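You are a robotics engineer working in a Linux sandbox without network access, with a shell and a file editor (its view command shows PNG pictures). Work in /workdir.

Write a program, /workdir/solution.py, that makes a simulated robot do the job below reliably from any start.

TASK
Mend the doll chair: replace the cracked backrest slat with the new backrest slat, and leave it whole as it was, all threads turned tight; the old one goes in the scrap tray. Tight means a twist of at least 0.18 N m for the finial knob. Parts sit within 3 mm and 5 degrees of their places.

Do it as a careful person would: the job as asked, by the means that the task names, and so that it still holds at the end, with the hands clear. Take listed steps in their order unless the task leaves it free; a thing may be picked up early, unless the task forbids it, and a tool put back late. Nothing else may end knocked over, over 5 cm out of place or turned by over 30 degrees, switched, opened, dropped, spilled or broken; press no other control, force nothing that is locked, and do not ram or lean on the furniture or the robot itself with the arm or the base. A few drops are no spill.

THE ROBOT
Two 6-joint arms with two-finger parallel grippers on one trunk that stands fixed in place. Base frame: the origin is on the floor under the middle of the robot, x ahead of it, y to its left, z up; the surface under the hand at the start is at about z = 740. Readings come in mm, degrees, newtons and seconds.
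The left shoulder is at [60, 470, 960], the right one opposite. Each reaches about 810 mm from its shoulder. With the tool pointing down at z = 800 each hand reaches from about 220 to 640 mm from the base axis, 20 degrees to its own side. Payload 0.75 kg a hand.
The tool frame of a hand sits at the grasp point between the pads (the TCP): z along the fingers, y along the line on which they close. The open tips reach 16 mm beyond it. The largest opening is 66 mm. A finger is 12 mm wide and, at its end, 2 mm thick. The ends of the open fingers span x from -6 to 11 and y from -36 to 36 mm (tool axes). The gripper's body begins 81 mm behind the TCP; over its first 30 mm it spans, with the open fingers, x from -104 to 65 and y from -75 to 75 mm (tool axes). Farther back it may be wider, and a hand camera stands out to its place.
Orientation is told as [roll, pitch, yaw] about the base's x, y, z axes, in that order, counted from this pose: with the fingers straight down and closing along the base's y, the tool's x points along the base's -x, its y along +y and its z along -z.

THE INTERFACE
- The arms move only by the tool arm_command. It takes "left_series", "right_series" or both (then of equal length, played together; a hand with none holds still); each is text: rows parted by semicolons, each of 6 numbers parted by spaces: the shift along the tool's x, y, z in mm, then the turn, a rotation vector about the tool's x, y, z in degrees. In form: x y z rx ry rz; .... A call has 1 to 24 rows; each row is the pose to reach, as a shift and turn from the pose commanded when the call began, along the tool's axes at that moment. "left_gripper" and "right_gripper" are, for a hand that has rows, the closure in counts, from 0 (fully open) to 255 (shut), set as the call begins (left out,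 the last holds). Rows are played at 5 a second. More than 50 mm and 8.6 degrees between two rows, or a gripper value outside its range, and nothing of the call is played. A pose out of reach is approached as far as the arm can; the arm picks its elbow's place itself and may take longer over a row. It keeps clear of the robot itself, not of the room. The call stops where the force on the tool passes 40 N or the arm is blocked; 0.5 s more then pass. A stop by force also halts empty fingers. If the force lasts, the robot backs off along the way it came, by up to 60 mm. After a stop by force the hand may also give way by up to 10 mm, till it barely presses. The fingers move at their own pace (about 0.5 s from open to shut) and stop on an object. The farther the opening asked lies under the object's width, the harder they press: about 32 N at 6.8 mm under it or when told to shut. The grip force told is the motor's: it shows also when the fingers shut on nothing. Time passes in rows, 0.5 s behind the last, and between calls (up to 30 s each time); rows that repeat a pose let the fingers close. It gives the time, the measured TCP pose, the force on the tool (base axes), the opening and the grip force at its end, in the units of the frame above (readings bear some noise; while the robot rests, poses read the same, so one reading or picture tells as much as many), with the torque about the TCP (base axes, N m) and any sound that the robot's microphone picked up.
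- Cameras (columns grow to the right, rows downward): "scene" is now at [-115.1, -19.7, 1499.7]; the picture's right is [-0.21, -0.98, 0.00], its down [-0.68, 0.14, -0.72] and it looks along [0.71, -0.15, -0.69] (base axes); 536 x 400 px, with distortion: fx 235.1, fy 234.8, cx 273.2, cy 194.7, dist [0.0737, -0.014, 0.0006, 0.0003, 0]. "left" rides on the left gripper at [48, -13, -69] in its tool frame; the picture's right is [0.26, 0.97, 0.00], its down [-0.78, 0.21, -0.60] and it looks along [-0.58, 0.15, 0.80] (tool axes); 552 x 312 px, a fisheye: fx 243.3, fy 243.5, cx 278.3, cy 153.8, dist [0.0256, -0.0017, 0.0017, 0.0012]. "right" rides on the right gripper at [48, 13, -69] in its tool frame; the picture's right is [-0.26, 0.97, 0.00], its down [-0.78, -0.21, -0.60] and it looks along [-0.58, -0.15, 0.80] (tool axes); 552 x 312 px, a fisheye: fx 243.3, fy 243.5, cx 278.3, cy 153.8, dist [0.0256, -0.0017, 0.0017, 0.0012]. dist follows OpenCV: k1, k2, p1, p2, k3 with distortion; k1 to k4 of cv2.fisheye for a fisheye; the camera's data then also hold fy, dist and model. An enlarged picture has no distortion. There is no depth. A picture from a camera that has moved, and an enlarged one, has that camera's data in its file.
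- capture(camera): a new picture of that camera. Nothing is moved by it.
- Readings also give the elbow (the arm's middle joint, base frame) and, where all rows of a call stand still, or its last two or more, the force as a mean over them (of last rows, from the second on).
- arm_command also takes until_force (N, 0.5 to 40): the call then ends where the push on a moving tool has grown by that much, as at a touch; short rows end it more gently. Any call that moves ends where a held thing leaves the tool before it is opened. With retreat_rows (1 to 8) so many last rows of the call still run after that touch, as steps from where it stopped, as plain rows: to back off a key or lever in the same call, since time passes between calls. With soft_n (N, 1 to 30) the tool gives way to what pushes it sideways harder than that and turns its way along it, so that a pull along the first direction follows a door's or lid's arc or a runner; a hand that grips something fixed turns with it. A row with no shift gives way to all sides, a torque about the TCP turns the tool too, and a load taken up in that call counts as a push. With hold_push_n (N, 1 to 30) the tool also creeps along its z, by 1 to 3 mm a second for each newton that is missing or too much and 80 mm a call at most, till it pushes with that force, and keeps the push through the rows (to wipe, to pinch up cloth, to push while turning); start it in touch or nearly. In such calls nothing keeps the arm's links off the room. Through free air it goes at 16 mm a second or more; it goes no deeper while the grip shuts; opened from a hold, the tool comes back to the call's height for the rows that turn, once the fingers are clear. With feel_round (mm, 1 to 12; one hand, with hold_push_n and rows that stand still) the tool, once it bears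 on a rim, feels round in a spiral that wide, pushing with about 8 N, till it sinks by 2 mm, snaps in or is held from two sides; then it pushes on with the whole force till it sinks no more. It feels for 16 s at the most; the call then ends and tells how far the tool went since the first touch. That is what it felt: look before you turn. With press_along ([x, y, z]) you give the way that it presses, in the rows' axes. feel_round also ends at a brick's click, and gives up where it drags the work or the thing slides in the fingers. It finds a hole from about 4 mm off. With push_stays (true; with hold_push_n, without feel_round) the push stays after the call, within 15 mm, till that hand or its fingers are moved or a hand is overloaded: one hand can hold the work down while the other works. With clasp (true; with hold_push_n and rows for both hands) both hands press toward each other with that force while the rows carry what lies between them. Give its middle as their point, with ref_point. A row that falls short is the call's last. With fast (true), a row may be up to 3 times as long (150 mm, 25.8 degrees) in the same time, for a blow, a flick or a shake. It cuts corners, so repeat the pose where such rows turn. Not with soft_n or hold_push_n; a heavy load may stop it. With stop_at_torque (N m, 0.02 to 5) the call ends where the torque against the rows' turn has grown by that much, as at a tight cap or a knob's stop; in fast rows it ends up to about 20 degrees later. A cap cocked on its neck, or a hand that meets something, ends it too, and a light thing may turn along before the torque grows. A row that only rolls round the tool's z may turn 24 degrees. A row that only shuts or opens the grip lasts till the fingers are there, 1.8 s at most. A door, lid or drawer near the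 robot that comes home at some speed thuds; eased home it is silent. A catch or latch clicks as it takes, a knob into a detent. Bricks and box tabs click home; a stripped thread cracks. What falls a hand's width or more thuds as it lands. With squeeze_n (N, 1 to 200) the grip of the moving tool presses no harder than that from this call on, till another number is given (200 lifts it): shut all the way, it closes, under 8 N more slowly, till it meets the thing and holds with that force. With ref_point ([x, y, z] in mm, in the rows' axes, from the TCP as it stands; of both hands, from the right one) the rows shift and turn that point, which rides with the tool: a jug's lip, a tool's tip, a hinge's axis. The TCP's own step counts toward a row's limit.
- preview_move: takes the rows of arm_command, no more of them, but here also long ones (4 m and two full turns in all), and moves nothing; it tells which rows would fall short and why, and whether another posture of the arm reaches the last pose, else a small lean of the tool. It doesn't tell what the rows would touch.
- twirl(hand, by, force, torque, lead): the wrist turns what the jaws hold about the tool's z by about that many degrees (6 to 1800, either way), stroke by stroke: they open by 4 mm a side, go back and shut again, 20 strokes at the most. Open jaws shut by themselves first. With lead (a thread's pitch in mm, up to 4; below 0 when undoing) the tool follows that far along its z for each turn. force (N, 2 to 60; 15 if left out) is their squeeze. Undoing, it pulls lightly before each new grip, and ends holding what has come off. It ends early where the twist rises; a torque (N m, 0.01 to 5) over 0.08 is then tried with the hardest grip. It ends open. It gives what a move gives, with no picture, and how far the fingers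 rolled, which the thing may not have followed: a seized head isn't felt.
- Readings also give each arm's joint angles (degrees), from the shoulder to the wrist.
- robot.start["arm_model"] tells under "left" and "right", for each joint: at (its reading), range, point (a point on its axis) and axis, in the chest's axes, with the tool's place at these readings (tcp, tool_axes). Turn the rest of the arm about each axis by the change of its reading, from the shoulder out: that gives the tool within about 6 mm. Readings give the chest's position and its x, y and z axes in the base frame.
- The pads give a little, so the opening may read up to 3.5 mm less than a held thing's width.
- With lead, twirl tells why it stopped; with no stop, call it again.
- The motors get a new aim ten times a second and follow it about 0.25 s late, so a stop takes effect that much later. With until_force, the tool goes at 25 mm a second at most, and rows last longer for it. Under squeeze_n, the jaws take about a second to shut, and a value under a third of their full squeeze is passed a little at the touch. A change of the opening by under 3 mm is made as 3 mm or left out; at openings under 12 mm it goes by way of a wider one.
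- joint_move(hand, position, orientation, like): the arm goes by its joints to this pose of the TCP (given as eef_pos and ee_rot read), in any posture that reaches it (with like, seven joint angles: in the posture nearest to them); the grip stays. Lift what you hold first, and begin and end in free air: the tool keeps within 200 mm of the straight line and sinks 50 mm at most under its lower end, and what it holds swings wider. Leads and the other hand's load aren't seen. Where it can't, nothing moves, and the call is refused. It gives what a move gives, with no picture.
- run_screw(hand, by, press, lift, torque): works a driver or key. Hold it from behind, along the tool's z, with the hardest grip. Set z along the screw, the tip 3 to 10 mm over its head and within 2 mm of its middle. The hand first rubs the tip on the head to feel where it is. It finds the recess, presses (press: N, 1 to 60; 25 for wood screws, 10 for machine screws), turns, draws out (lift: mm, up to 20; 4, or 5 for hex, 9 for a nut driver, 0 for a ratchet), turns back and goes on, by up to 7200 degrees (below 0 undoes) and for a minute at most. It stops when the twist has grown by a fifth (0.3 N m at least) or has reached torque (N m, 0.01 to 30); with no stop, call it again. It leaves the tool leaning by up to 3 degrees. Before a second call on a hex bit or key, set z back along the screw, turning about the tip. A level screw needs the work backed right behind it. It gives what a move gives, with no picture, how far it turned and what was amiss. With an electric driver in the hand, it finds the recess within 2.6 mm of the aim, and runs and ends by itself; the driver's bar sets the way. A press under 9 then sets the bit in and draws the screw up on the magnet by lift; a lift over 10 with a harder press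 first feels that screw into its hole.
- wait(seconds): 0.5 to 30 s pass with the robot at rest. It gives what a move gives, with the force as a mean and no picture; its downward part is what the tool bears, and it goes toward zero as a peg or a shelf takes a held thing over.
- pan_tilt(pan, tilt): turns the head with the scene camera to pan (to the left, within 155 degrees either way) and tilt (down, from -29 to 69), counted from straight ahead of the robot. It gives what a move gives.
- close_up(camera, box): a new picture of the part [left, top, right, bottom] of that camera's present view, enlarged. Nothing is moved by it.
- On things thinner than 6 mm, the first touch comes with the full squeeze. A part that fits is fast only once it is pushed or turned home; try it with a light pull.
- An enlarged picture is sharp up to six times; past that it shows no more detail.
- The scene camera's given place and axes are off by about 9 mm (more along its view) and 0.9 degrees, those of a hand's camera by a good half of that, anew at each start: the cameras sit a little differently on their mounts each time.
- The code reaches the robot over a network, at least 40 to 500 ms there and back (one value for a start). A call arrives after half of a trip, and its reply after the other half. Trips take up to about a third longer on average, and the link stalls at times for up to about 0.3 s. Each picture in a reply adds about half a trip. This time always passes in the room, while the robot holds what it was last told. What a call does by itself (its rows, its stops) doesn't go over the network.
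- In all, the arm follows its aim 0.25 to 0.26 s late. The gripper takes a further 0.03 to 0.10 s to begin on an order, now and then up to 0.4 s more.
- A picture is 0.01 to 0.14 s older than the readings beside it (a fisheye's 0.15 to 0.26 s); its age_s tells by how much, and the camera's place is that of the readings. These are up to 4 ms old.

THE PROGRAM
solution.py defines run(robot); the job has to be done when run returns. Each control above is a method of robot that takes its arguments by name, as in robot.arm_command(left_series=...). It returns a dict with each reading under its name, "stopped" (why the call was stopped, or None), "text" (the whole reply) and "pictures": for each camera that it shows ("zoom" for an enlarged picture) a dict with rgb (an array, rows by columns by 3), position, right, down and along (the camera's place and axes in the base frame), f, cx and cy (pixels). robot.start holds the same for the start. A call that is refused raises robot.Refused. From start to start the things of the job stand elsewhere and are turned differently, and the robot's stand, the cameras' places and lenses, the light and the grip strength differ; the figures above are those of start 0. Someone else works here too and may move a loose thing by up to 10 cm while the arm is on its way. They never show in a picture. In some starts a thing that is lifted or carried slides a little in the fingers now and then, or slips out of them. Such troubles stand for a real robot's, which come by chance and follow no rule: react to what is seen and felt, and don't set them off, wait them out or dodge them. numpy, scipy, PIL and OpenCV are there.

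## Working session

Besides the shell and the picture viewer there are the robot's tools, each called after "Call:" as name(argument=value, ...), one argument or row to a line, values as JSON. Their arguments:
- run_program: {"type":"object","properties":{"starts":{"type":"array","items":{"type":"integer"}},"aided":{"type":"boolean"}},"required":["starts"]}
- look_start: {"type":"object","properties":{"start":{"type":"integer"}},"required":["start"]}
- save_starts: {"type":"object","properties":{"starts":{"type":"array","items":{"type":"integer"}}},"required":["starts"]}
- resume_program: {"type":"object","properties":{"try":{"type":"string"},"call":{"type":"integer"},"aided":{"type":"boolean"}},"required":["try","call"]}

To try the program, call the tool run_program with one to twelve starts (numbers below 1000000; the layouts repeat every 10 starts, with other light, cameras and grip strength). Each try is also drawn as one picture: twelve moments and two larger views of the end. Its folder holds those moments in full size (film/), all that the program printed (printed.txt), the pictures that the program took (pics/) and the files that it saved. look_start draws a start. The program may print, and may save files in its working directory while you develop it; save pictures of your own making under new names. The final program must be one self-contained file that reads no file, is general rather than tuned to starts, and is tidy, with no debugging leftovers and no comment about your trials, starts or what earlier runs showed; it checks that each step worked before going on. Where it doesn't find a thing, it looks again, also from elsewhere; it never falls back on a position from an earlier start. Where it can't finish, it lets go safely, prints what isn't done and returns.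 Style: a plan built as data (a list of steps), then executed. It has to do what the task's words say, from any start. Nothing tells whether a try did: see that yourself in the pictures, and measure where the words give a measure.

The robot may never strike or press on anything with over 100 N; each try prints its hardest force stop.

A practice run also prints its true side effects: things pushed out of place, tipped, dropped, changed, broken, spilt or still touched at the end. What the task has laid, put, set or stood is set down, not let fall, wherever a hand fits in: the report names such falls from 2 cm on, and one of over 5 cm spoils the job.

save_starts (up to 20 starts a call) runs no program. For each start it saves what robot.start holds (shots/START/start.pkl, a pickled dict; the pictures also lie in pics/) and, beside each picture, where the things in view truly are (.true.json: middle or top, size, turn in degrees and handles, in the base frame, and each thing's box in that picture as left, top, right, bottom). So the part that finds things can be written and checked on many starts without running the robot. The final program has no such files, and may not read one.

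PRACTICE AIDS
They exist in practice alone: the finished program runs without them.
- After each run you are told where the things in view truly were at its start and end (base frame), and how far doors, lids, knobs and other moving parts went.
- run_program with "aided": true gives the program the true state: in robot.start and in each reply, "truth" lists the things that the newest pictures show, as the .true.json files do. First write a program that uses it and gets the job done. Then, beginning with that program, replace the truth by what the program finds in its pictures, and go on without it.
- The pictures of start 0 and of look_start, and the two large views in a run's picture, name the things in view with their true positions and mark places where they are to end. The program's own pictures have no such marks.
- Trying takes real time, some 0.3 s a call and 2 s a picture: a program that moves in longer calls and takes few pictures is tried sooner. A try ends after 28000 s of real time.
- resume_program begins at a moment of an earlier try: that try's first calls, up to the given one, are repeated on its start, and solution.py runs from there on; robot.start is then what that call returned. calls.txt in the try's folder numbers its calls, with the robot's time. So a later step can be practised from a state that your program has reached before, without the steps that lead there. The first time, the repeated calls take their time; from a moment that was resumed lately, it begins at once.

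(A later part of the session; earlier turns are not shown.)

```bash
cd /workdir && cat src/10_geom.py src/20_models.py src/30_vision.py
```

```text
"""Mends the doll chair: the cracked backrest slat is exchanged for the new one and goes into the scrap tray.

Things are found and measured by fitting their shapes to the edges in the pictures. The right hand carries and
turns the parts. The left hand lends its camera, and holds the chair down while a knob is turned.
"""
from itertools import product

import cv2
import numpy as np
from scipy.optimize import least_squares
from scipy.spatial import ConvexHull
from scipy.spatial.transform import Rotation

TABLE = 740.0
DOWN = np.diag([-1.0, 1.0, -1.0])  # tool axes with the fingers straight down, at yaw 0
EYE = np.eye(4)


# ---------------------------------------------------------------- poses (mm, degrees)

def pose(R=None, p=(0, 0, 0)):
    T = np.eye(4)
    if R is not None:
        T[:3, :3] = R
    T[:3, 3] = p
    return T


def rot(v):
    return cv2.Rodrigues(np.radians(np.asarray(v, float)))[0]


def rotvec(R):
    return Rotation.from_matrix(R).as_rotvec(degrees=True)


def rz(angle):
    return rot((0, 0, angle))


def shift(x=0.0, y=0.0, z=0.0):
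    return pose(p=(x, y, z))


def se3(v):
    return pose(rot(v[3:6]), v[:3])


def six(T):
    return np.r_[T[:3, 3], rotvec(T[:3, :3])]


def inv(T):
    return pose(T[:3, :3].T, -T[:3, :3].T @ T[:3, 3])


def xf(T, points):
    return np.asarray(points, float) @ T[:3, :3].T + T[:3, 3]


def unit(v):
    return v / (np.linalg.norm(v, axis=-1, keepdims=True) + 1e-12)


def wrap(angle):
    return (angle + 180.0) % 360.0 - 180.0


def yaw_of(T):
    return float(np.degrees(np.arctan2(T[1, 0], T[0, 0])))


def is_level(tool):
    """Tells if the fingers point sideways rather than down."""
    return tool[2, 2] > -0.6


def fingers_down(tool):
    """The tool's pose after the shortest turn that makes the fingers point straight down."""
    angle = np.degrees(np.arccos(np.clip(-tool[2, 2], -1, 1)))
    return pose(rot(angle * unit(np.cross(tool[:3, 2], (0, 0, -1)))) @ tool[:3, :3], tool[:3, 3])


def flat(x, y, yaw, z=TABLE):
    return pose(rz(yaw), (x, y, z))


def is_askew(T):
    return T[2, 2] < np.cos(np.radians(5))


def upright(T):
    """T without the slight lean that measuring gives it."""
    return T if is_askew(T) else flat(T[0, 3], T[1, 3], yaw_of(T), T[2, 3])


def between(A, B, u):
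    turn = rotvec(B[:3, :3] @ A[:3, :3].T)
    return pose(rot(turn * u) @ A[:3, :3], A[:3, 3] + u * (B[:3, 3] - A[:3, 3]))


def gap(A, B):
    """Distance and angle between two poses."""
    d = six(inv(A) @ B)
    return np.linalg.norm(d[:3]), np.linalg.norm(d[3:])


# ---------------------------------------------------------------- shapes of the things

BOARD, WALL, BLUE, OAK, PALE, DARK, RED, STEEL = range(8)  # kinds of surface


class Solid:
    """A convex piece: its face planes, and its edges with the normals of the faces that meet there."""

    def __init__(self, points, kind, bevel=0.0, track=True):
        self.points = np.asarray(points, float)
        self.kind, self.bevel, self.track = kind, bevel, track
        hull = ConvexHull(self.points)
        eq = hull.equations
        self.planes = eq[np.unique(np.round(eq, 4) + 0.0, axis=0, return_index=True)[1]]
        edges = []
        for i, triangle in enumerate(hull.simplices):
            for k, j in enumerate(hull.neighbors[i]):
                if j > i and eq[i, :3] @ eq[j, :3] < 0.9999:
                    a, b = np.delete(triangle, k)
                    edges.append([self.points[a], self.points[b], eq[i, :3], eq[j, :3]])
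        self.edges = np.array(edges)


def box(xs, ys, zs, kind, bevel=0.0, track=True):
    return Solid([(x, y, z) for x in xs for y in ys for z in zs], kind, bevel, track)


def prism(xz, ys, kind):
    return Solid([(x, y, z) for x, z in xz for y in ys], kind)


def lathe(profile, sides, kind):
    angles = (np.arange(sides) + 0.5) * 2 * np.pi / sides
    return Solid([(r * np.cos(a), r * np.sin(a), z) for r, z in profile for a in angles], kind)


class Shape:
    """A thing made of convex pieces, standing on z = 0. It looks the same after a turn by `period`.
    It is held with the tool at `grip`, or up to `span` from there along it, and the fingers read about `width`."""

    def __init__(self, solids, period=360, grip=(0, 0, 0), width=0.0, span=0.0):
        self.solids, self.period, self.width, self.span = solids, period, width, span
        self.grip = pose(rz(180) @ DOWN, grip)
        self.blocks = np.array([(solid.points.min(0), solid.points.max(0)) for solid in solids])
        low, high = self.blocks[:, 0].min(0), self.blocks[:, 1].max(0)
        self.corners = np.array(list(product(*zip(low, high))))
        self.middle, self.size = (low + high) / 2, high - low
        self.skin = np.vstack([np.linspace(a, b, 2 + int(np.linalg.norm(b - a) / 14))
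                               for solid in solids for a, b in solid.edges[:, :2]])
        self.whole, self.frame, self.tip, self.stances = self, EYE, 0, [self]

    def may_fall_over(self, tip, yaw, period, grip, width, span=0.0):
        """Adds the stance of the thing when it is tipped by so many degrees: a shape of its own, in which the
        standing one is at `frame`."""
        frame = pose(rz(yaw) @ rot((tip, 0, 0))) @ shift(z=-self.middle[2])
        frame[2, 3] -= min(xf(frame, solid.points)[:, 2].min() for solid in self.solids)
        solids = [Solid(xf(frame, solid.points), solid.kind, solid.bevel) for solid in self.solids]
        fallen = Shape(solids, period, grip, width, span)
        fallen.whole, fallen.frame, fallen.tip, fallen.stances = self, frame, tip, self.stances
        self.stances.append(fallen)
        return self


def clearance(points, obstacles):
    """From the nearest of the points to the boxes round the pieces of the obstacles, each a shape and a pose."""
    least = np.inf
    for shape, T in obstacles:
        local = xf(inv(T), points)[:, None]
        beyond = np.maximum(np.maximum(shape.blocks[:, 0] - local, local - shape.blocks[:, 1]), 0)
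        least = min(least, np.sqrt((beyond ** 2).sum(2).min()))
    return least


def chair_shape():
    """The origin lies under the middle of the backrest, x runs along it, and the seat points to -y."""
    solids = [box((-92, 92), (-142, -14.5), (92, 106), OAK, 2.7),
              box((-61, 61), (-14.5, 14), (92, 106), OAK, track=False),
              box((-64, 64), (-129, -119), (38, 52), BLUE, track=False),
              box((-61, 61), (-5, 5), (38, 52), BLUE, track=False)]
    for s in (-1, 1):
        solids += [box((s * 61, s * 89), (-14, 14), (0, 221), BLUE, 0.3),
                   box((s * 64, s * 86), (-135, -113), (0, 92), BLUE, 0.3),
                   box((s * 70, s * 80), (-113, -14), (38, 52), BLUE, track=False),
                   box((s * 72, s * 78), (-3, 3), (221, 249), STEEL, track=False)]
    return Shape(solids, 360, (-4, 0, 241), 27.0)


def rail_shape():
    ridge = [(48 * np.cos(a), 20 + 11.5 * np.sin(a)) for a in np.linspace(0, np.pi, 11)]
    solids = [box((-94, 94), (-14, 14), (0, 20), BLUE, 0.3), prism(ridge, (-7, 7), BLUE)]
    return Shape(solids, 180, (-4, 0, 22), 27.0, 66).may_fall_over(90, 0, 360, (-4, 0, 21), 30.5, 34)


def slat_shape():
    flare = ((34, 16), (56, 23), (66, 23), (68, 21))
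    ends = [prism([(s * x, 23 + t * z) for x, z in flare for t in (-1, 1)], (-6, 6), PALE) for s in (-1, 1)]
    solids = [box((-34, 34), (-6, 6), (7, 39), PALE)] + ends
    return Shape(solids, 180, (-4, 0, 44), 10.6, 50).may_fall_over(90, 0, 180, (-4, 0, 14), 31.0, 38)


def knob_shape():
    head = lathe([(10, 11), (14, 14), (14, 26.3), (9.5, 31.6), (1, 34)], 8, OAK)
    solids = [head, lathe([(11, 0), (11, 3), (10.5, 7), (9.6, 11)], 16, OAK)]
    knob = Shape(solids, 45, (0, 0, 27), 25.0)
    for tip, grip in ((90, (-1, 0, 21)), (128, (-2, 0, 22)), (160, (-3, 0, 22))):  # on a flat, or a facet of its dome
        knob.may_fall_over(tip, 90, 360, grip, 25.0)
    return knob


def tray_shape():
    def ring(inset, z):
        x, y = 100 - inset, 55 - inset
        half = [(x - 7, -y), (x, 7 - y), (x, y - 7), (x - 7, y)]
        return [(s * a, s * b, z) for s in (1, -1) for a, b in half]

    rings = np.array([ring(0, 30), ring(3, 30), ring(2, 2), ring(5, 2)])
    walls = [Solid(np.vstack([rings[:, k - 1], rings[:, k]]), RED) for k in range(8)]
    return Shape([Solid(ring(4, 0) + ring(4, 4), RED, track=False)] + walls, 180)


def finger(side, opening, length, track):
    """The end of a finger, in the tool's frame, back to `length` mm from its tip."""
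    u = length / 20.0
    sections = [((-0.93, 9.1), (-0.09, 1.49), 16.93),
                ((-0.93 - 7.42 * u, 9.1 + 3.32 * u), (-0.09 + 2.0 * u, 1.49 + 10.27 * u), 16.93 - length)]
    return Solid([(x, side * (opening / 2 + y), z) for xs, ys, z in sections for x in xs for y in ys], DARK, 0.0, track)


def hand_shape(opening):
    blocks = [((-28, 28), (-76, 76), (-113, -80)), ((-106, -25), (-26, 26), (-145, -80)),
              ((-28, 28), (-32, 32), (-235, -110)), ((25, 68), (-28, 28), (-110, -80))]
    blocks += [((-20, 20), (s * opening / 2, s * (opening / 2 + 34)), (-80, -30)) for s in (-1, 1)]
    fingers = [finger(side, opening, 60.0, False) for side in (-1, 1)]
    return Shape([box(*block, DARK, track=False) for block in blocks] + fingers)


CHAIR, RAIL, SLAT, KNOB, TRAY = chair_shape(), rail_shape(), slat_shape(), knob_shape(), tray_shape()
HAND = hand_shape(44)
LOWER_SLOT, UPPER_SLOT, POST_TOP, RAIL_TOP, STUD_TIP = 128.0, 174.0, 221.0, 241.0, 249.0  # heights on the chair
STUD_X, THREAD, PITCH = 75.0, 6.0, 1.0
TRAY_FLOOR = 4.0


# ---------------------------------------------------------------- cameras

def given_pose(pic):
    axes = np.array([pic["right"], pic["down"], pic["along"]]).T
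    return pose(Rotation.from_matrix(axes).as_matrix(), pic["position"])


def project(pic, X):
    """Pixels of points given in the camera's frame."""
    X = np.asarray(X, float).reshape(-1, 3)
    x, y = (X[:, :2] / np.maximum(X[:, 2:], 1e-3)).T
    k = pic.get("dist")
    if pic.get("model") == "fisheye":
        r = np.hypot(X[:, 0], X[:, 1]) + 1e-9
        t = np.arctan2(r, X[:, 2])
        bent = t * np.polyval([k[3], k[2], k[1], k[0], 1], t * t)
        x, y = X[:, 0] * bent / r, X[:, 1] * bent / r
    elif pic.get("model") == "radial":
        r2 = np.minimum(x * x + y * y, 3.0)
        g = np.polyval([k[4], k[1], k[0], 1], r2)
        x, y = (x * g + 2 * k[2] * x * y + k[3] * (r2 + 2 * x * x),
                y * g + 2 * k[3] * x * y + k[2] * (r2 + 2 * y * y))
    return np.c_[pic["f"] * x + pic["cx"], pic.get("fy", pic["f"]) * y + pic["cy"]]


def rays(pic, uv):
    """Directions, in the camera's frame, of pixels of a picture without fisheye."""
    uv = np.asarray(uv, float).reshape(-1, 2)
    d = np.c_[(uv - [pic["cx"], pic["cy"]]) / pic["f"], np.ones(len(uv))]
    for _ in range(12):
        d[:, :2] += 0.8 * (uv - project(pic, d)) / pic["f"]
    return unit(d)


def features(pic):
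    """Blueness, brightness and redness of each pixel, as logarithms, so that steps do not depend on the light."""
    if "features" not in pic:
        pic["colour"] = pic["rgb"].astype(np.float32)
        log = np.log(cv2.GaussianBlur(pic["colour"], (0, 0), 0.8) + 12)
        pic["features"] = np.dstack([log[..., 2] - log[..., 0], log.mean(2), log[..., 0] - log[..., 1]])
    return pic["features"]


def sample(image, uv):
    uv = uv.astype(np.float32)
    return cv2.remap(image, uv[..., 0], uv[..., 1], cv2.INTER_LINEAR, borderMode=cv2.BORDER_REPLICATE)


# ---------------------------------------------------------------- fitting shapes to pictures
# A scene is a dict: name -> (solids, pose). A view is (picture, camera pose, scene, names to follow).

FINEST = 0.3  # the shapes are true to about so many mm


def cast(scene, origin, dirs):
    """Distance to, kind of and name of the first thing that each ray meets."""
    best = np.full(len(dirs), np.inf)
    kind = np.where(dirs[:, 2] < -0.35, BOARD, WALL)
    who = np.full(len(dirs), "", object)
    for name, (solids, T) in scene.items():
        o, d = xf(inv(T), origin), dirs @ T[:3, :3]
        for solid in solids:
            slope = d @ solid.planes[:, :3].T
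            slope[slope == 0] = 1e-12
            t = -(solid.planes[:, :3] @ o + solid.planes[:, 3]) / slope
            near = np.where(slope < 0, t, -np.inf).max(1)
            far = np.where(slope > 0, t, np.inf).min(1)
            hit = (near < far) & (near > 0) & (near < best)
            best[hit], kind[hit], who[hit] = near[hit], solid.kind, name
    return best, kind, who


def in_view(pic, C, scene, points):
    """Which of the points lie within the picture and behind nothing of the scene."""
    seen = xf(inv(C), points)
    uv = project(pic, seen)
    shown = (seen[:, 2] > 20) & (uv > 0).all(1) & (uv < pic["rgb"].shape[1::-1]).all(1)
    return shown & (cast(scene, C[:3, 3], unit(points - C[:3, 3]))[0] > np.linalg.norm(seen, axis=1) + 3)


def contrast(inside, outside):
    """Weights on the features whose sum rises from the outside of an edge to its inside."""
    w = np.zeros((len(inside), 3))
    wood = (inside == OAK) | (inside == PALE)
    w[inside == BLUE] = (1.0, 0.0, -0.5)
    w[inside == OAK] = (-0.9, 0.35, 0.0)
    w[inside == PALE] = (-0.3, 0.7, 0.0)
    w[wood & (outside == BLUE)] = (-1.0, 0.3, 0.0)
    w[wood & (outside == RED)] = (0.0, 0.3, -1.0)
    w[(inside == PALE) & ((outside == OAK) | (outside == WALL))] = (1.0, 0.0, -1.0)
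    w[(inside == OAK) & ((outside == PALE) | (outside == WALL))] = (-1.0, 0.0, 1.0)
    w[inside == RED] = (0.0, 0.0, 1.0)
    w[inside == DARK] = (0.0, -0.7, 0.0)
    return w


class Outline:
    """The points of a thing's outline that a camera should see, and the edges found for them."""

    def __init__(self, pic, C, scene, name, spacing=5.0):
        solids, T = scene[name]
        self.pic, self.name = pic, name
        eye = xf(inv(T), C[:3, 3])
        far = np.linalg.norm(eye - np.mean([solid.points.mean(0) for solid in solids], axis=0))
        self.grain = max(1.0, FINEST * pic["f"] / far)  # pixels that count as one
        rows = np.vstack([self.along(solid, eye, spacing * self.grain / pic["f"]) for solid in solids if solid.track])
        P, along, out, kind = rows[:, :3], rows[:, 3:6], rows[:, 6:9], rows[:, 9].astype(int)
        reach = np.linalg.norm(P - eye, axis=1)
        pixel = reach[:, None] / pic["f"]
        _, inside, who = cast(scene, C[:3, 3], unit(xf(T, P - (0.3 + pixel) * out) - C[:3, 3]))
        depth, outside, _ = cast(scene, C[:3, 3], unit(xf(T, P + (1.2 + pixel) * out) - C[:3, 3]))
        seen = inv(C) @ T
        uv = project(pic, xf(seen, P))
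        ok = (who == name) & (inside == kind) & (outside != kind) & (depth > reach - 4)
        ok &= (xf(seen, P)[:, 2] > 20) & (uv > 4).all(1) & (uv < np.array(pic["rgb"].shape[1::-1]) - 5).all(1)
        self.P, self.uv, self.weights = P[ok], uv[ok], contrast(kind[ok], outside[ok])
        self.woody = np.isin(kind[ok], (OAK, PALE)) & np.isin(outside[ok], (OAK, PALE, WALL))  # either may be brighter
        self.t = unit(project(pic, xf(seen, self.P + 0.5 * along[ok])) - self.uv)
        self.n = self.t[:, ::-1] * [1, -1]
        self.n *= np.sign(((project(pic, xf(seen, self.P + 0.5 * out[ok])) - self.uv) * self.n).sum(1))[:, None]

    @staticmethod
    def along(solid, eye, spacing):
        """Rows of point, direction, outward normal and kind along the silhouette of one solid."""
        a, b, n1, n2 = solid.edges.transpose(1, 0, 2)
        sil = (((eye - a) * n1).sum(1) > 0) != (((eye - a) * n2).sum(1) > 0)
        a, b, n1, n2 = a[sil], b[sil], n1[sil], n2[sil]
        length, t, view = np.linalg.norm(b - a, axis=1), unit(b - a), (a + b) / 2 - eye
        across = np.cross(t, view)
        out = unit(across) * np.sign((across * (n1 + n2)).sum(1))[:, None]
        trim = np.minimum(1.5 * solid.bevel, 0.25 * length)
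        span = length - 2 * trim
        count = (span * np.linalg.norm(across, axis=1) / (view * view).sum(1) / spacing + 0.5).astype(int)
        e = np.repeat(np.arange(len(a)), count)
        u = (np.arange(len(e)) - np.repeat(np.cumsum(count) - count, count) + 0.5) / count[e]
        first = a + solid.bevel * (out - (n1 + n2) / (1 + (n1 * n2).sum(1))[:, None])
        return np.c_[first[e] + (trim[e] + u * span[e])[:, None] * t[e], t[e], out[e], np.full(len(e), solid.kind)]

    def seek(self, reach):
        """Finds each point's edge within `reach` pixels along its normal, to a fraction of a pixel."""
        R = int(np.ceil(reach * self.grain))
        s = np.arange(-R - 5, R + 5.1)
        grid = self.uv[:, None] + s[None, :, None] * self.n[:, None]
        feat = sum(sample(features(self.pic), grid + k * self.t[:, None]) for k in (-1.5, 0, 1.5)) / 3
        colour = sum(sample(self.pic["colour"], grid + k * self.t[:, None]) for k in (-1.5, -0.5, 0.5, 1.5)) / 4
        level = (feat * self.weights[:, None]).sum(2)
        step = level[:, 4:-6] - level[:, 6:-4]
        shade = 0.6 * np.abs(feat[:, 4:-6, 1] - feat[:, 6:-4, 1])
        step = np.where(self.woody[:, None], np.maximum(step, 0) + shade, step)
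        wide = np.pad(step, ((0, 0), (1, 1)), constant_values=np.inf)
        step = step * ((step >= wide[:, :-2]) & (step >= wide[:, 2:]))
        k = np.argmax(np.minimum(step, 0.3) * (1 - 0.6 * np.abs(s[5:-5]) / R), 1)
        i = np.arange(len(k))
        window = colour[i[:, None], k[:, None] + np.arange(1, 10)]
        change = window[:, 1:3].mean(1) - window[:, 6:8].mean(1)
        slope = np.maximum(((window[:, :-1] - window[:, 1:]) * change[:, None]).sum(2), 0) + 1e-6
        x, at = np.arange(8) - 3.5, np.zeros(len(k))
        for _ in range(3):
            mass = slope ** 2 * np.exp(-0.5 * ((x - at[:, None]) / 1.5) ** 2)
            at = (mass * x).sum(1) / mass.sum(1)
        self.found = self.uv + (s[k + 5] + at)[:, None] * self.n
        self.trust = np.clip((step[i, k] - 0.03) / 0.12, 0, 1) * (np.abs(at) < 2.5)

    def miss(self, C, scene):
        seen = project(self.pic, xf(inv(C) @ scene[self.name][1], self.P))
        return ((seen - self.found) * self.n).sum(1) / self.grain


class Fit:
    """Finds the parameters x, about 0 within sigma, for which views(x) agree with the pictures' edges."""

    def __init__(self, views, sigma, reaches=(8, 5, 3, 3), x=None, spacing=5.0):
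        sigma = np.asarray(sigma, float)
        self.x = np.zeros(len(sigma)) if x is None else np.array(x, float)
        self.information = np.diag(sigma ** -2)
        self.tally = {}
        for reach in reaches:
            lines = [(i, Outline(pic, C, scene, name, spacing))
                     for i, (pic, C, scene, names) in enumerate(views(self.x)) for name in names]
            lines = [(i, line) for i, line in lines if len(line.P)]
            if not lines:
                return
            for _, line in lines:
                line.seek(reach)

            def misses(x):
                now = views(x)
                return np.concatenate([line.miss(*now[i][1:3]) for i, line in lines])

            trust = np.concatenate([line.trust for _, line in lines])
            r = misses(self.x)
            J = np.array([(misses(self.x + d) - r) / 0.01 for d in 0.01 * np.eye(len(sigma))]).T
            step = np.zeros(len(sigma))
            for scale in np.maximum(reach / np.array([1.5, 2, 3, 4, 5]), 0.6):
                w = trust / (1 + ((r + J @ step) / scale) ** 2) ** 2 / scale ** 2
                self.information = J.T @ (w[:, None] * J) + np.diag(sigma ** -2)
                step = -np.linalg.solve(self.information, J.T @ (w * r) + self.x / sigma ** 2)
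            self.x = self.x + step
        now = views(self.x)
        for i, line in lines:
            good = (np.abs(line.miss(*now[i][1:3])) < 1.2) & (line.trust > 0.2)
            self.tally[i, line.name] = np.array([good.sum(), len(good)])

    def agreement(self, name=None):
        """The share of outline points that lie on an edge; 0 where too few of them are in view."""
        good, total = sum((t for (_, n), t in self.tally.items() if name in (None, n)), np.zeros(2))
        return good / total if total >= 12 else 0.0


def slide(pic, C, scene, names, span, rolls=(0,), cells=10):
    """Slides and rolls an outline over the picture, up to span pixels. Returns score, points before and after."""
    lines = [Outline(pic, C, scene, name, 7.0) for name in names]
    uv, n, weights = (np.vstack([getattr(line, a) for line in lines]) for a in ("uv", "n", "weights"))
    best = (-1.0, uv, uv)
    if len(uv) < 8:
        return best
    cell = span / cells
    blur = max(1, round(cell))
    if ("blurred", blur) not in pic:
        pic["blurred", blur] = cv2.GaussianBlur(features(pic), (0, 0), blur * 0.5)
    feat = pic["blurred", blur]
    share = np.exp(4 * (n @ n.T - 1)).sum(1) ** -0.5  # short ends count nearly as much as long sides
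    shifts = np.array(list(product(np.arange(-cells, cells + 1) * cell, repeat=2)))[:, None]
    for roll in rolls:
        R = rz(roll)[:2, :2]
        u, m = (uv - uv.mean(0)) @ R.T + uv.mean(0), n @ R.T * max(1.5, cell)
        rise = sample(feat, u - m + shifts) - sample(feat, u + m + shifts)
        score = np.clip(np.einsum("spk,pk->sp", rise, weights), -0.1, 0.3) @ share / share.sum()
        if score.max() > best[0]:
            best = (score.max(), uv, u + shifts[np.argmax(score)])
    return best


def guesses(pic, C, others, shape, near, radius, turns):
    """Poses within a radius of `near`, and turned from it by one of `turns`, at which the picture may show the
    shape. Only places of its colour are tried. The likeliest come first."""
    first = shape.solids[0]
    low, high = shape.blocks[0]
    mark = np.r_[(low + high)[:2] / 2, high[2]]
    centre, tile = xf(near, mark), np.clip(0.6 * shape.size.max(), 40, 100)
    count = int(radius / tile + 0.99)
    tiles = centre + np.array([(a, b, 0) for a, b in product(range(-count, count + 1), repeat=2)]) * tile
    inner = np.array([(a, b, 0) for a, b in product(np.linspace(-0.5, 0.5, 9), repeat=2)]) * tile
    spots = (tiles[:, None] + inner).reshape(-1, 3)
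    shown = in_view(pic, C, others, spots)
    if not shown.any():
        return []
    level = sample(features(pic), project(pic, xf(inv(C), spots)).reshape(len(tiles), -1, 2)).reshape(-1, 3)
    level = level @ contrast(np.array([first.kind]), np.array([BOARD]))[0]
    likely = (shown & (level > np.percentile(level[shown], 25) + 0.22)).reshape(len(tiles), -1).any(1)
    likely &= np.linalg.norm(tiles - centre, axis=1) < radius + tile / 2
    found = []
    for place in tiles[likely]:
        span = 0.55 * tile * pic["f"] / xf(inv(C), place)[2]
        tries = []
        for turn in turns:
            R = rz(turn) @ near[:3, :3]
            score, before, after = slide(pic, C, {"it": (shape.solids, pose(R, place - R @ mark))}, ["it"], span)
            if score > 0:
                pixel = project(pic, xf(inv(C), place)) + (after - before).mean(0)
                ray = C[:3, :3] @ rays(pic, pixel)[0]
                tries.append((score, pose(R, C[:3, 3] + ray * (place[2] - C[2, 3]) / ray[2] - R @ mark)))
        found += sorted(tries, key=lambda t: -t[0])[:2]
    return [T for _, T in sorted(found, key=lambda t: -t[0])[:8]]


def orbit(C, v, about):
    """The camera at C, shifted by v[:3] and turned by v[3:6] about a point."""
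    return shift(*about) @ se3(v) @ shift(*-np.asarray(about)) @ C


def place_camera(pic, C, scene, names, about, doubt):
    """The camera pose at which the named things look as they do; C may be off by `doubt` degrees."""
    starts = [C]
    if doubt > 1:
        span, rolls = np.radians(doubt) * pic["f"], np.linspace(-0.7, 0.7, 5) * doubt
        _, before, after = slide(pic, C, scene, names, span, rolls, 12)
        if len(before) >= 8:
            starts = [C @ pose(Rotation.align_vectors(rays(pic, before), rays(pic, after))[0].as_matrix())]
    best = None
    for reaches in ((12, 8, 5, 3, 3), (22, 16, 12, 8, 5, 3, 3), (6, 5, 4, 3, 3)):
        fit = Fit(lambda x: [(pic, orbit(starts[0], x, about), scene, names)], [25] * 3 + [6] * 3, reaches)
        if best is None or fit.agreement() > best.agreement():
            best = fit
        if best.agreement() > 0.8:
            break
    return orbit(starts[0], best.x, about), best
```

```bash
cd /workdir && cat src/40_arm.py src/50_bench.py
```

```text
# ---------------------------------------------------------------- the arms

JOINTS = [0, 1, 3, 4, 5, 6]  # the readings' third joint does not move
STICK = np.array([0.30, 0.50, 0.42, 0.33, 0.15, 0.30])  # how far a command must lead a joint to move it
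CREEP = np.array([0.25, 0.40, 0.50, 0.25, 0.05, 0.15])  # how far a slowly moving joint trails its command
SAG = np.array([0.0, -0.25, -0.05, 0.0, -0.1, 0.0])  # the lead that holds a joint against its weight
IDLE = np.array([0.75, 0, 0, 0.75, 0, 0.75])  # share of the trail that is taken back where a joint is to stay
TRAVEL = TABLE + 320  # at this height of the tool a held part passes over the chair
FAST_ROLL = 23.9


class Trouble(Exception):
    """A step did not work."""


class Arm:
    """One arm. Poses given to it and told by it are true ones: readings corrected by `offsets`."""

    def __init__(self, robot, hand):
        self.robot, self.hand = robot, hand
        model, chest = robot.start["arm_model"][hand], np.array(robot.start["chest position"])
        self.zero, self.limits = np.array(model["at"])[JOINTS], np.array(model["range"])[JOINTS]
        self.points, self.axes = np.array(model["point"])[JOINTS] + chest, unit(np.array(model["axis"])[JOINTS])
        self.tool = pose(Rotation.from_matrix(np.array(model["tool_axes"]).T).as_matrix(), model["tcp"] + chest)
        self.shoulder = self.points[1]
        self.offsets = self.usual_offsets = np.zeros(6)
        self.lead, self.side = SAG, np.zeros(6)
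        self.take(robot.start)
        self.resync()
        self.lens = robot.start["pictures"][hand]
        self.mount = self.given_mount = inv(self.read) @ given_pose(self.lens)

    def chain(self, q):
        """Tool pose, joint axes and points on them at the joint angles q."""
        T, axes, points = EYE, [], []
        for axis, point, angle in zip(self.axes, self.points, q - self.zero):
            axes.append(T[:3, :3] @ axis)
            points.append(xf(T, point))
            R = rot(axis * angle)
            T = T @ pose(R, point - R @ point)
        return T @ self.tool, np.array(axes), np.array(points)

    def solve(self, T, q):
        """Joint angles near q for the tool pose T, and how far they miss it."""
        for _ in range(30):
            F, axes, points = self.chain(q)
            miss = np.r_[T[:3, 3] - F[:3, 3], 3.5 * rotvec(T[:3, :3] @ F[:3, :3].T)]
            if np.abs(miss).max() < 1e-3:
                break
            J = np.vstack([np.radians(np.cross(axes, F[:3, 3] - points)).T, 3.5 * axes.T])
            step = np.linalg.solve(J.T @ J + 1e-3 * np.eye(6), J.T @ miss)
            q = q + step * min(1.0, 20 / np.abs(step).max())
        return q, np.abs(miss).max()

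    def bearing(self, T):
        return np.degrees(np.arctan2(T[1, 3] - self.shoulder[1], T[0, 3] - self.shoulder[0]))

    def angles(self, T, near=None):
        """Joint readings at which the tool is truly at T, near the given ones or else in the usual posture.
        None where T is out of reach."""
        if near is None:
            seed = self.zero.copy()
            seed[0] += wrap(self.bearing(T) - self.bearing(self.tool)) * self.axes[0, 2]
            F, axes, _ = self.chain(seed)
            seed[5] += rotvec(T[:3, :3] @ F[:3, :3].T) @ axes[5]
            q, miss = self.solve(T, seed)
            q[5] = wrap(q[5])
        else:
            q, miss = self.solve(T, near + self.offsets)
        q = q - self.offsets
        inside = (q > self.limits[:, 0] + 2).all() and (q < self.limits[:, 1] - 2).all()
        spare = 8 * (near is None)  # the ways to and from a pose need some more room than the pose itself
        bent = q[2] > 14 and q[4] > 8 + spare and q[1] > spare - 32  # no straight elbow or wrist, no leaning far back
        return q if miss < 0.1 and inside and bent else None

    def reaches(self, *poses):
        return all(self.angles(T) is not None for T in poses)

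    def take(self, reply):
        self.reply = reply
        R = Rotation.from_euler("xyz", self.reading("ee_rot"), degrees=True).as_matrix() @ DOWN
        self.read = pose(R, self.reading("eef_pos"))
        self.q = self.solve(self.read, np.array(self.reading("joint angles"))[JOINTS])[0]
        self.pose = self.chain(self.q + self.offsets)[0]

    def reading(self, name):
        return self.reply[f"{self.hand}_{name}"]

    def resync(self):
        """After a stop the robot takes the pose that it reads as the commanded one."""
        self.commanded, self.goal = self.read, self.pose

    def relearn(self, offsets):
        self.offsets = offsets
        self.take(self.reply)
        self.goal = self.pose

    def send(self, rows, opening=None, **options):
        """Commands rows of shifts and turns. Returns why they were stopped, or None."""
        for first in range(0, len(rows), 24):
            back = inv(se3(rows[first - 1])) if first else EYE
            part = [six(back @ se3(row)) if first else row for row in rows[first:first + 24]]
            options[f"{self.hand}_series"] = "; ".join(" ".join(f"{v:.3f}" for v in row) for row in part)
            if opening is not None:
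                options[f"{self.hand}_gripper"] = int(round(255 * (1 - opening / 66)))
            self.take(self.robot.arm_command(**options))
            if self.reply["stopped"]:
                self.resync()
                return self.reply["stopped"]
            self.commanded = self.commanded @ se3(part[-1])
        return None

    def play(self, joint_rows, opening=None):
        why = self.send([six(inv(self.commanded) @ self.chain(q)[0]) for q in joint_rows], opening)
        if why:
            raise Trouble(f"the {self.hand} arm was stopped: {why}")

    def path(self, poses, step, turn):
        """Joint readings along straight lines from the present goal through the poses."""
        A, rows = self.goal, [self.solve(self.goal, self.q + self.offsets)[0] - self.offsets]
        for B in poses:
            far, angle = gap(A, B)
            count = max(1, int(np.ceil(max(far / step, angle / turn))))
            for k in range(1, count + 1):
                rows.append(self.angles(between(A, B, k / count), rows[-1]))
                if rows[-1] is None:
                    raise Trouble(f"the {self.hand} arm does not reach {np.round(B[:3, 3])}")
            A = B
        return np.array(rows)

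    def move(self, *poses, step=40.0, turn=7.2, opening=None):
        """Moves in straight lines, leading each joint by its friction."""
        q = self.path(poses, step, turn)
        rows = list(q[1:] + SAG + STICK * np.clip(np.diff(q, axis=0) / 0.05, -1, 1))
        self.goal, self.lead, self.side = poses[-1], SAG, np.zeros(6)
        self.play(rows + [rows[-1], q[-1] + SAG], opening)

    def settle(self, T, points, within):
        """Brings the tool to rest at T, until the points that ride with it lie that near their places. A joint
        trails by the same amount whenever it creeps up from the same side, so the run-up is repeated with a
        corrected lead. It comes from the side from which the joint will go on when the tool sinks."""
        if gap(self.goal, T)[0] > 15 or gap(self.goal, T)[1] > 2:
            self.move(T, step=15, turn=4)
        target, lower = self.path([T, shift(z=-1) @ T], 100, 20)[-2:]
        side = np.where(lower - target < -0.02, -1.0, 1.0)
        self.lead, self.goal, self.side = self.lead + (side - self.side) * CREEP, T, side
        dip = (xf(T, points) - xf(self.chain(target + self.offsets - 1.5 * side)[0], points))[:, 2].max()
        run_up = np.r_[1, np.linspace(1, 0, 8), 0][:, None] * (1.5 * side + max(dip, 0) * (lower - target))
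        for k in range(5):
            self.play(target + self.lead - run_up)
            if gap(self.pose, T)[0] > 20:
                raise Trouble(f"the {self.hand} arm does not get to {np.round(T[:3, 3])}")
            miss = (xf(self.pose, points) - xf(T, points)) * (1, 1, 0.5)
            if np.linalg.norm(miss, axis=1).max() < within:
                break
            self.lead = self.lead + (target - self.q) * (0.9 if k == 0 else 0.6)
        idle = side * IDLE * (np.abs(lower - target) < 0.02)
        self.lead, self.side = self.lead - idle * CREEP, side - idle

    def sink(self, by, step=3.0):
        """Goes on slowly, straight down, with the lead that settling has found."""
        T = shift(z=-by) @ self.goal
        q = self.path([T], step, 1.0)[1:] + self.lead
        self.goal = T
        self.play(list(q) + [q[-1]])

    def ease(self):
        """Takes back the lead, which would make the joints creep on during a long stay."""
        self.lead, self.side = self.lead - self.side * STICK, np.zeros(6)
        self.play(self.path([self.goal], 100, 20)[-1:] + self.lead)

    def grip(self, opening):
        why = self.send(np.zeros((3, 6)), opening)
        if why:
            raise Trouble(f"the {self.hand} hand was stopped: {why}")

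    def roll(self, by, step=FAST_ROLL, wait=0, **options):
        """Turns the wrist's last joint alone, after `wait` still rows. Returns why it was stopped, or None."""
        rolls = [0] * wait + list(np.linspace(0, by, 1 + max(1, int(np.ceil(abs(by) / step))))[1:])
        self.goal = self.goal @ pose(rz(by))
        return self.send([(0, 0, 0, 0, 0, angle) for angle in rolls], **options)

    def overhead(self, T):
        """T raised to the travelling height, and shifted or turned upright as far as the arm's reach asks."""
        inward, turned = rz(self.bearing(T)) @ (-1, 0, 0), (T, fingers_down(T))
        for A, far in (*product(turned, range(0, 200, 15)), *product(turned, range(-20, -101, -20))):
            high = shift(*(far * inward + (0, 0, max(0, TRAVEL - T[2, 3])))) @ A
            q = self.angles(high)
            if q is not None and q[2] > 25:
                return high
        raise Trouble(f"the {self.hand} arm does not reach over {np.round(T[:3, 3])}")

    def way_in(self, T):
        """The poses by which the tool comes over T. A level tool gets there upright and then swings down."""
        if not is_level(T):
            return [self.overhead(T)]
        over = shift(z=max(0, TRAVEL - T[2, 3])) @ T
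        return [self.overhead(fingers_down(over)), over]

    def travel(self, T, opening=None):
        """Goes up, across and down to T. The way across is bent as the joints would go, so that the wrist turns
        the way that its range allows."""
        if max(gap(self.goal, T)) < 15:
            return self.move(T, step=15, turn=5, opening=opening)
        if is_level(self.goal):
            self.move(*self.way_in(self.goal)[::-1], step=20, turn=5)
            self.relearn(self.usual_offsets)
        start, (over, *swing) = self.overhead(self.goal), self.way_in(T)
        via = self.chain((self.path([start], 100, 20)[-1] + self.angles(over)) / 2 + self.offsets)[0]
        via[2, 3] = (start[2, 3] + over[2, 3]) / 2
        way = [start] * bool(gap(self.goal, start)[0] > 10) + [via] * bool(max(gap(start, over)) > 60) + [over]
        self.move(*way, step=30 if self.reading("finger_force") > 5 else 40, opening=opening)
        if max(gap(over, T)) > 1:
            self.move(*swing, T, step=30 if gap(over, T)[0] > 100 else 15, turn=5)


# ---------------------------------------------------------------- what stands on the table, and the eyes on it

# How far a thing may be from where it is believed to be, in its own axes (mm and degrees), by what it rests on.
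DOUBT = {"table": (10, 10, 1, 0.4, 0.4, 10), "chair": (2, 2, 5, 1.5, 1.5, 2), "hand": (4, 0.7, 5, 0.2, 6, 1)}
DOUBT_ASKEW = (12, 12, 12, 10, 10, 10)  # of a part that has fallen across something
RECOGNISED = 0.6  # share of an outline that must lie on edges in the pictures
CONFIRMED = 0.48  # the same for a thing that is seen where it is expected
SURE = 0.85  # a long thing that has shifted along its own sides stays under this
CHAIR_CENTRE = np.array([0, -40, 150.0])
BACKREST = np.array(list(product((-95, 95), (-14, 14), (106, 280))))
CELL, CELLS = 10.0, 70  # the map of the table reaches this many cells from the right shoulder


class Thing:
    """A shape that rests `on` the table, the chair or the right hand, at the pose `at` in that frame.
    One that is "lost" is left out of the scene; `at` then tells where to seek it first."""

    def __init__(self, shape, on, at):
        self.shape, self.on, self.at = shape, on, at


class Bench:
    def __init__(self, robot):
        self.robot = robot
        self.left, self.right = Arm(robot, "left"), Arm(robot, "right")
        self.lenses = dict(robot.start["pictures"])
        self.head = given_pose(self.lenses["scene"])
        self.head_fix = self.left_fix = EYE  # from what the head and the left arm read to the right arm's frame
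        self.camera_doubt = {"right": (6, 1.5), "left": (3, 0.8), "scene": (10, 0.9)}
        self.things, self.maps = {}, {}
        self.floor = TABLE

    # ------------------------------------------------------------ where things are

    def where(self, name, trial=None):
        thing = self.things[name]
        at = (trial or {}).get(name, thing.at)
        if thing.on in ("table", "lost"):
            return at
        return (self.right.pose if thing.on == "hand" else self.where("chair", trial)) @ at

    def note(self, name, on, T):
        thing = self.things[name]
        thing.on, thing.at = on, EYE
        thing.at = inv(self.where(name)) @ T

    def standing(self, T, height=0.0):
        return flat(T[0, 3], T[1, 3], yaw_of(T), self.floor + height)

    def in_tray(self, points):
        if "tray" not in self.known():
            return False
        return bool((np.abs(xf(inv(self.where("tray")), points)) < TRAY.size / 2)[..., :2].all())

    def resting_on(self, base):
        return [name for name, thing in self.things.items() if thing.on == base]

    def with_riders(self, name):
        return [name] + self.resting_on(name)

    def known(self):
        return [name for name, thing in self.things.items() if thing.on != "lost"]

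    def scene(self, trial=None):
        return {name: (self.things[name].shape.solids, self.where(name, trial)) for name in self.known()}

    def hands(self):
        return {arm.hand: (hand_shape(arm.reading("opening")).solids, self.camera(arm.hand) @ inv(arm.mount))
                for arm in (self.left, self.right)}

    def others(self, name):
        return [other for other in self.known() if other not in self.with_riders(name)]

    def obstacles(self, names, trial=None):
        return [(self.things[name].shape, self.where(name, trial)) for name in names]

    # ------------------------------------------------------------ pictures

    def camera(self, name):
        if name == "scene":
            return self.head_fix @ self.head
        if name == "left":
            return self.left_fix @ self.left.pose @ self.left.mount
        return self.right.pose @ self.right.mount

    def turn_head(self, pan, tilt):
        self.robot.pan_tilt(pan=pan, tilt=tilt)
        self.lenses["scene"] = self.robot.capture(camera="scene")["pictures"]["scene"]
        self.head = given_pose(self.lenses["scene"])

    def shot(self, camera, points, margin=8):
        """An enlarged picture round the points, with the camera's name and pose."""
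        lens, C = self.lenses[camera], self.camera(camera)
        height, width = lens["rgb"].shape[:2]
        rim = 0 if camera == "scene" else 65  # the far sides of a fisheye do not enlarge well
        uv = project(lens, xf(inv(C), points))
        low = np.clip(uv.min(0) - margin, (rim, 0), (width - rim - 41, height - 41))
        high = np.clip(uv.max(0) + margin, low + 40, (width - rim - 1, height - 1))
        reply = self.robot.close_up(camera=camera, box=[int(v) for v in (*low, *high)])
        return camera, reply["pictures"]["zoom"], C

    def fit(self, shots, names, first=None, reaches=(14, 9, 6, 4, 3, 3)):
        """Fits the named things to the pictures. Returns their poses, as `at`, and the fit."""
        start = {name: (first or {}).get(name, self.things[name].at) for name in names}
        about = xf(self.where(names[0], start), self.things[names[0]].shape.middle)
        hands = self.hands()
        sigma = []
        for name in names:
            thing = self.things[name]
            doubt = DOUBT_ASKEW if thing.on == "table" and is_askew(start[name]) else DOUBT[thing.on]
            sigma += doubt[:5] + (10 if thing.shape is KNOB else doubt[5],)
        sigma += [doubt for camera, _, _ in shots for doubt in np.repeat(self.camera_doubt[camera], 3)]

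        def poses(x):
            return {name: start[name] @ orbit(EYE, v, self.things[name].shape.middle)
                    for name, v in zip(names, x.reshape(-1, 6))}

        def views(x):
            scene = {**self.scene(poses(x)), **hands}
            return [(pic, orbit(C, v, about), scene, names)
                    for (_, pic, C), v in zip(shots, x.reshape(-1, 6)[len(names):])]

        fit = Fit(views, sigma, reaches)
        return poses(fit.x), fit

    def look(self, names, cameras, points, alternatives=(), need=CONFIRMED):
        """Measures the named things anew. If they are not recognised about where they are believed to be, the
        last of them is also tried at the alternatives, which are moves in its own frame. Tells how well all of them
        agree with the pictures; 0 if less than is needed."""
        shots = [self.shot(camera, points) for camera in cameras]
        last, middle = self.things[names[-1]].at, self.things[names[-1]].shape.middle
        tries = []
        for move in [np.zeros(6), *alternatives]:
            at, fit = self.fit(shots, names, {names[-1]: last @ orbit(EYE, move, middle)})
            tries.append((min(fit.agreement(name) for name in names), at))
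            if tries[-1][0] > RECOGNISED + 0.15:
                break
        agreement, at = max(tries, key=lambda t: t[0])
        if agreement <= need:
            return 0.0
        for name in names:
            self.things[name].at = at[name]
        return agreement

    def seek(self, shot, name, near, radius, turn):
        """The pose within a radius and a turn of `near` at which a thing agrees best with the picture, and how well."""
        shape, (camera, pic, C) = self.things[name].shape, shot
        turn = min(turn, shape.period / 2)
        turns = np.linspace(-turn, turn, 2 * int(np.ceil(turn / 10)) + 1)
        scene = self.scene()
        others = {other: scene[other] for other in self.others(name)}
        standing = {other: scene[other] for other in others if self.things[other].on != "hand"}
        twins = [self.where(other) for other in others if self.things[other].shape.whole is shape.whole]

        def rate(guess, raised):
            """Fits a guess, raised along the line of sight."""
            sight = guess[:3, 3] - C[:3, 3]
            pixels = 10 * min(pic["f"] / np.linalg.norm(sight), 1 / FINEST)
            first = {name: shift(*(sight * raised / sight[2])) @ guess}
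            at, fit = self.fit([shot], [name], first, np.r_[np.geomspace(max(pixels, 6), 3, 5), 3])
            T = at[name]
            score = fit.agreement() * min(1.0, in_view(pic, C, standing, xf(T, shape.skin)).mean() / 0.6)
            on_table = not self.maps or self.margin("table", T[None, :3, 3]) > 0
            return score * (on_table and all(gap(T, twin)[0] > 15 for twin in twins)), T

        best = (0.0, None)
        for guess in guesses(pic, C, others, shape, near, radius, turns):
            raised = TRAY_FLOOR * (shape not in (TRAY, CHAIR) and self.in_tray(guess[:3, 3]))
            best = max(best, rate(guess, raised), key=lambda t: t[0])
            if best[0] > SURE:
                return best
        if best[0] > 0.3 and camera == "right" and shape.whole in (RAIL, SLAT):
            askew = [rate(best[1] @ pose(rot((0, slope, 0))), 14) for slope in (-10, 10)]
            best = max([best] + [t for t in askew if t[0] > SURE], key=lambda t: t[0])
        return best

    def search(self, shot, name, near, radius, turn=180, need=RECOGNISED):
        """Seeks a thing on the table, and tells if it was found. If it may be turned any way, it may have fallen."""
        thing = self.things[name]
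        best = (need, thing.on, thing.shape, thing.at)
        for shape in sorted(thing.shape.stances, key=lambda s: s is not thing.shape)[:None if turn == 180 else 1]:
            thing.on, thing.shape = "table", shape
            agreement, at = self.seek(shot, name, near, radius, turn)
            if agreement > best[0]:
                best = (agreement + 0.03, "table", shape, at)
        _, thing.on, thing.shape, thing.at = best
        return best[0] > need

    def follow(self, shot, name, radius=140):
        """Seeks a thing where it was last seen, and else within a radius of that. Tells if it was found."""
        last = self.standing(self.where(name))
        return self.search(shot, name, last, 15, 15, self.sure(name)) or self.search(shot, name, last, radius)

    def sure(self, name):
        return RECOGNISED if self.things[name].shape.whole is KNOB else SURE

    def darkness(self, shot, name):
        """The share of a slat's front that is much darker than its wood, as a crack is."""
        _, pic, C = shot
        face = xf(self.where(name), list(product(np.linspace(-40, 40, 41), [-6], np.linspace(14, 30, 9))))
        light = sample(features(pic), project(pic, xf(inv(C), face))[None])[0, :, 1]
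        return float(np.mean(light < np.percentile(light, 75) - 0.6))

    # ------------------------------------------------------------ calibration

    def sight_chair(self, camera, doubt):
        """The camera's pose in the chair's frame, from a new picture; None where the chair is not recognised."""
        W = self.where("chair")
        arm = self.left if camera == "left" else self.right
        points = xf(W, np.vstack([CHAIR.corners * (1, 1, 0.45), BACKREST]))
        if camera == "right":
            points = np.vstack([points, xf(arm.pose, list(product((-6, 12), (-36, 36), (2, 18))))])
        _, pic, C = self.shot(camera, points, 2 * doubt)
        scene = {name: (self.things[name].shape.solids, inv(W) @ self.where(name))
                 for name in self.with_riders("chair")}
        names = [name for name in ("chair", "rail") if name in scene]
        C, fit = place_camera(pic, inv(W) @ C, scene, names, CHAIR_CENTRE, doubt)
        scene["hand"] = (hand_shape(arm.reading("opening")).solids, C @ inv(arm.mount))
        for name in self.resting_on("hand") if arm is self.right else []:
            scene[name] = (self.things[name].shape.solids, C @ inv(arm.mount) @ self.things[name].at)
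        C, fit = place_camera(pic, C, scene, names, CHAIR_CENTRE, 0)
        return (pic, C, fit) if fit.agreement() > RECOGNISED + 0.05 else None

    def calibrate(self, sightings):
        """Finds the right arm's joint offsets, its camera's mount and the chair's place from sightings of the
        chair, each with the joint readings and the opening. The fingertips in the pictures tie the mount down."""
        arm, W = self.right, self.where("chair")

        def weight(information, mm, degrees):
            spread = np.linalg.inv(information) + np.diag(np.repeat([mm, degrees], 3) ** 2)
            return np.linalg.cholesky(np.linalg.inv(spread)).T

        def chair(x):
            return shift(*x[:3]) @ W @ pose(rz(x[3]))

        def misses(x, tips):
            rows = [x / [100, 100, 1, 30, 6, 6, 6, 0.6, 0.6, 0.6, 0.01, 0.6, 0.8, 4, 4, 4]]
            for (_, C, _, q, _), w in zip(sightings, weights):
                camera = inv(chair(x)) @ arm.chain(q + x[10:])[0] @ arm.given_mount @ se3(x[4:10])
                rows.append(w @ six(shift(*-CHAIR_CENTRE) @ camera @ inv(C) @ shift(*CHAIR_CENTRE)))
            return np.concatenate(rows + [w @ (x[4:10] - mount) for mount, w in tips])

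        weights = [weight(fit.information, 0.3, 0.08) for _, _, fit, _, _ in sightings]
        x = least_squares(misses, np.zeros(16), loss="soft_l1", args=([],)).x
        ends = [(pic, {"tips": ([finger(side, opening, mm, mm == 20) for side in (-1, 1) for mm in (20, 40)], EYE)})
                for pic, _, _, _, opening in sightings]
        fit = Fit(lambda v: [(pic, arm.given_mount @ se3(x[4:10] + v), scene, ["tips"]) for pic, scene in ends],
                  [2, 2, 2, 0.4, 0.4, 0.4], (14, 10, 6, 4, 3), spacing=3)
        if fit.agreement() > RECOGNISED:
            tips = [(x[4:10] + fit.x, weight(fit.information / 4, 0.15, 0.05))]
            x = least_squares(misses, x, loss="soft_l1", args=(tips,)).x
        arm.usual_offsets, arm.mount = x[10:], arm.given_mount @ se3(x[4:10])
        arm.relearn(arm.usual_offsets)
        self.camera_doubt["right"] = (0.3, 0.1)
        self.things["chair"].at, self.floor = chair(x), chair(x)[2, 3]

    def calibrate_here(self):
        """Learns how the right arm's readings err in an unusual posture, from one look at the chair."""
        arm, sighting = self.right, self.sight_chair("right", 5)
        if not sighting:
            raise Trouble("the hand's camera does not recognise the chair")
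        arm.relearn(arm.solve(self.where("chair") @ sighting[1] @ inv(arm.mount), arm.q + arm.offsets)[0] - arm.q)

    def align_head(self):
        """Moves the head camera into the right arm's frame."""
        _, pic, C = self.shot("scene", xf(self.where("chair"), np.vstack([CHAIR.corners, BACKREST])), 12)
        scene, about = {**self.scene(), **self.hands()}, xf(self.where("chair"), CHAIR_CENTRE)
        _, before, after = slide(pic, C, scene, ["chair", "rail"], np.radians(3) * pic["f"], (-2, 0, 2), 12)
        aside = np.r_[(before - after).mean(0), 0] * xf(inv(C), about)[2] / pic["f"]
        fit = Fit(lambda x: [(pic, orbit(C, x, about), scene, ["chair", "rail"])], [30, 30, 10, 1, 1, 3],
                  (16, 12, 8, 5, 3, 3), np.r_[C[:3, :3] @ aside, 0, 0, 0])
        if fit.agreement() < RECOGNISED:
            raise Trouble("the head camera does not recognise the chair")
        self.head_fix, self.camera_doubt["scene"] = orbit(EYE, fit.x, about) @ self.head_fix, (2, 0.2)

    # ------------------------------------------------------------ the map of the table

    def map_table(self, pic):
        """Notes for each cell how far the bare table reaches round it, and how far the room for the hand, which
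        also has the space in front of the table."""
        C, steps = self.camera("scene"), np.arange(-CELLS, CELLS + 1) * CELL
        cells = np.array([(x, y, 0) for x in steps for y in steps]) + np.r_[self.right.shoulder[:2], self.floor]
        uv = project(pic, xf(inv(C), cells))
        shown = (uv > 0).all(1) & (uv < pic["rgb"].shape[1::-1]).all(1)
        hidden = np.isfinite(cast(self.scene(), C[:3, 3], unit(cells - C[:3, 3]))[0])
        feat = sample(features(pic), uv[None])[0]
        places = np.array([self.where(name)[:3, 3] for name in self.resting_on("table")])
        apart = np.linalg.norm(cells[:, None] - places, axis=2).min(1)
        change = feat - np.median(feat[shown & ~hidden & (apart < 150)], axis=0)
        bare = shown & (change > (-0.2, -0.9, -0.1)).all(1) & (change < (0.17, 0.35, 0.15)).all(1)
        grid, kernel = (len(steps), len(steps)), np.ones((3, 3), np.uint8)
        table = bare.reshape(grid).astype(np.uint8) | cv2.dilate(hidden.reshape(grid).astype(np.uint8), kernel)
        _, labels = cv2.connectedComponents(cv2.morphologyEx(table, cv2.MORPH_OPEN, kernel), connectivity=4)
        table = (labels == labels.flat[np.argmin(apart)]).astype(np.uint8)
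        table = cv2.morphologyEx(table, cv2.MORPH_CLOSE, kernel)
        room = np.maximum.accumulate(table[::-1], axis=0)[::-1].copy()
        for name, mask in (("table", table), ("room", room)):
            inward, outward = (cv2.distanceTransform(m, cv2.DIST_L2, 5) for m in (mask, 1 - mask))
            self.maps[name] = CELL * (inward - outward)

    def margin(self, which, points):
        """How far the points lie within the "table" or the "room"."""
        cell = (points[:, :2] - self.right.shoulder[:2]) / CELL + CELLS
        return float(sample(self.maps[which], cell[None, :, ::-1]).min()) - CELL / 2
```

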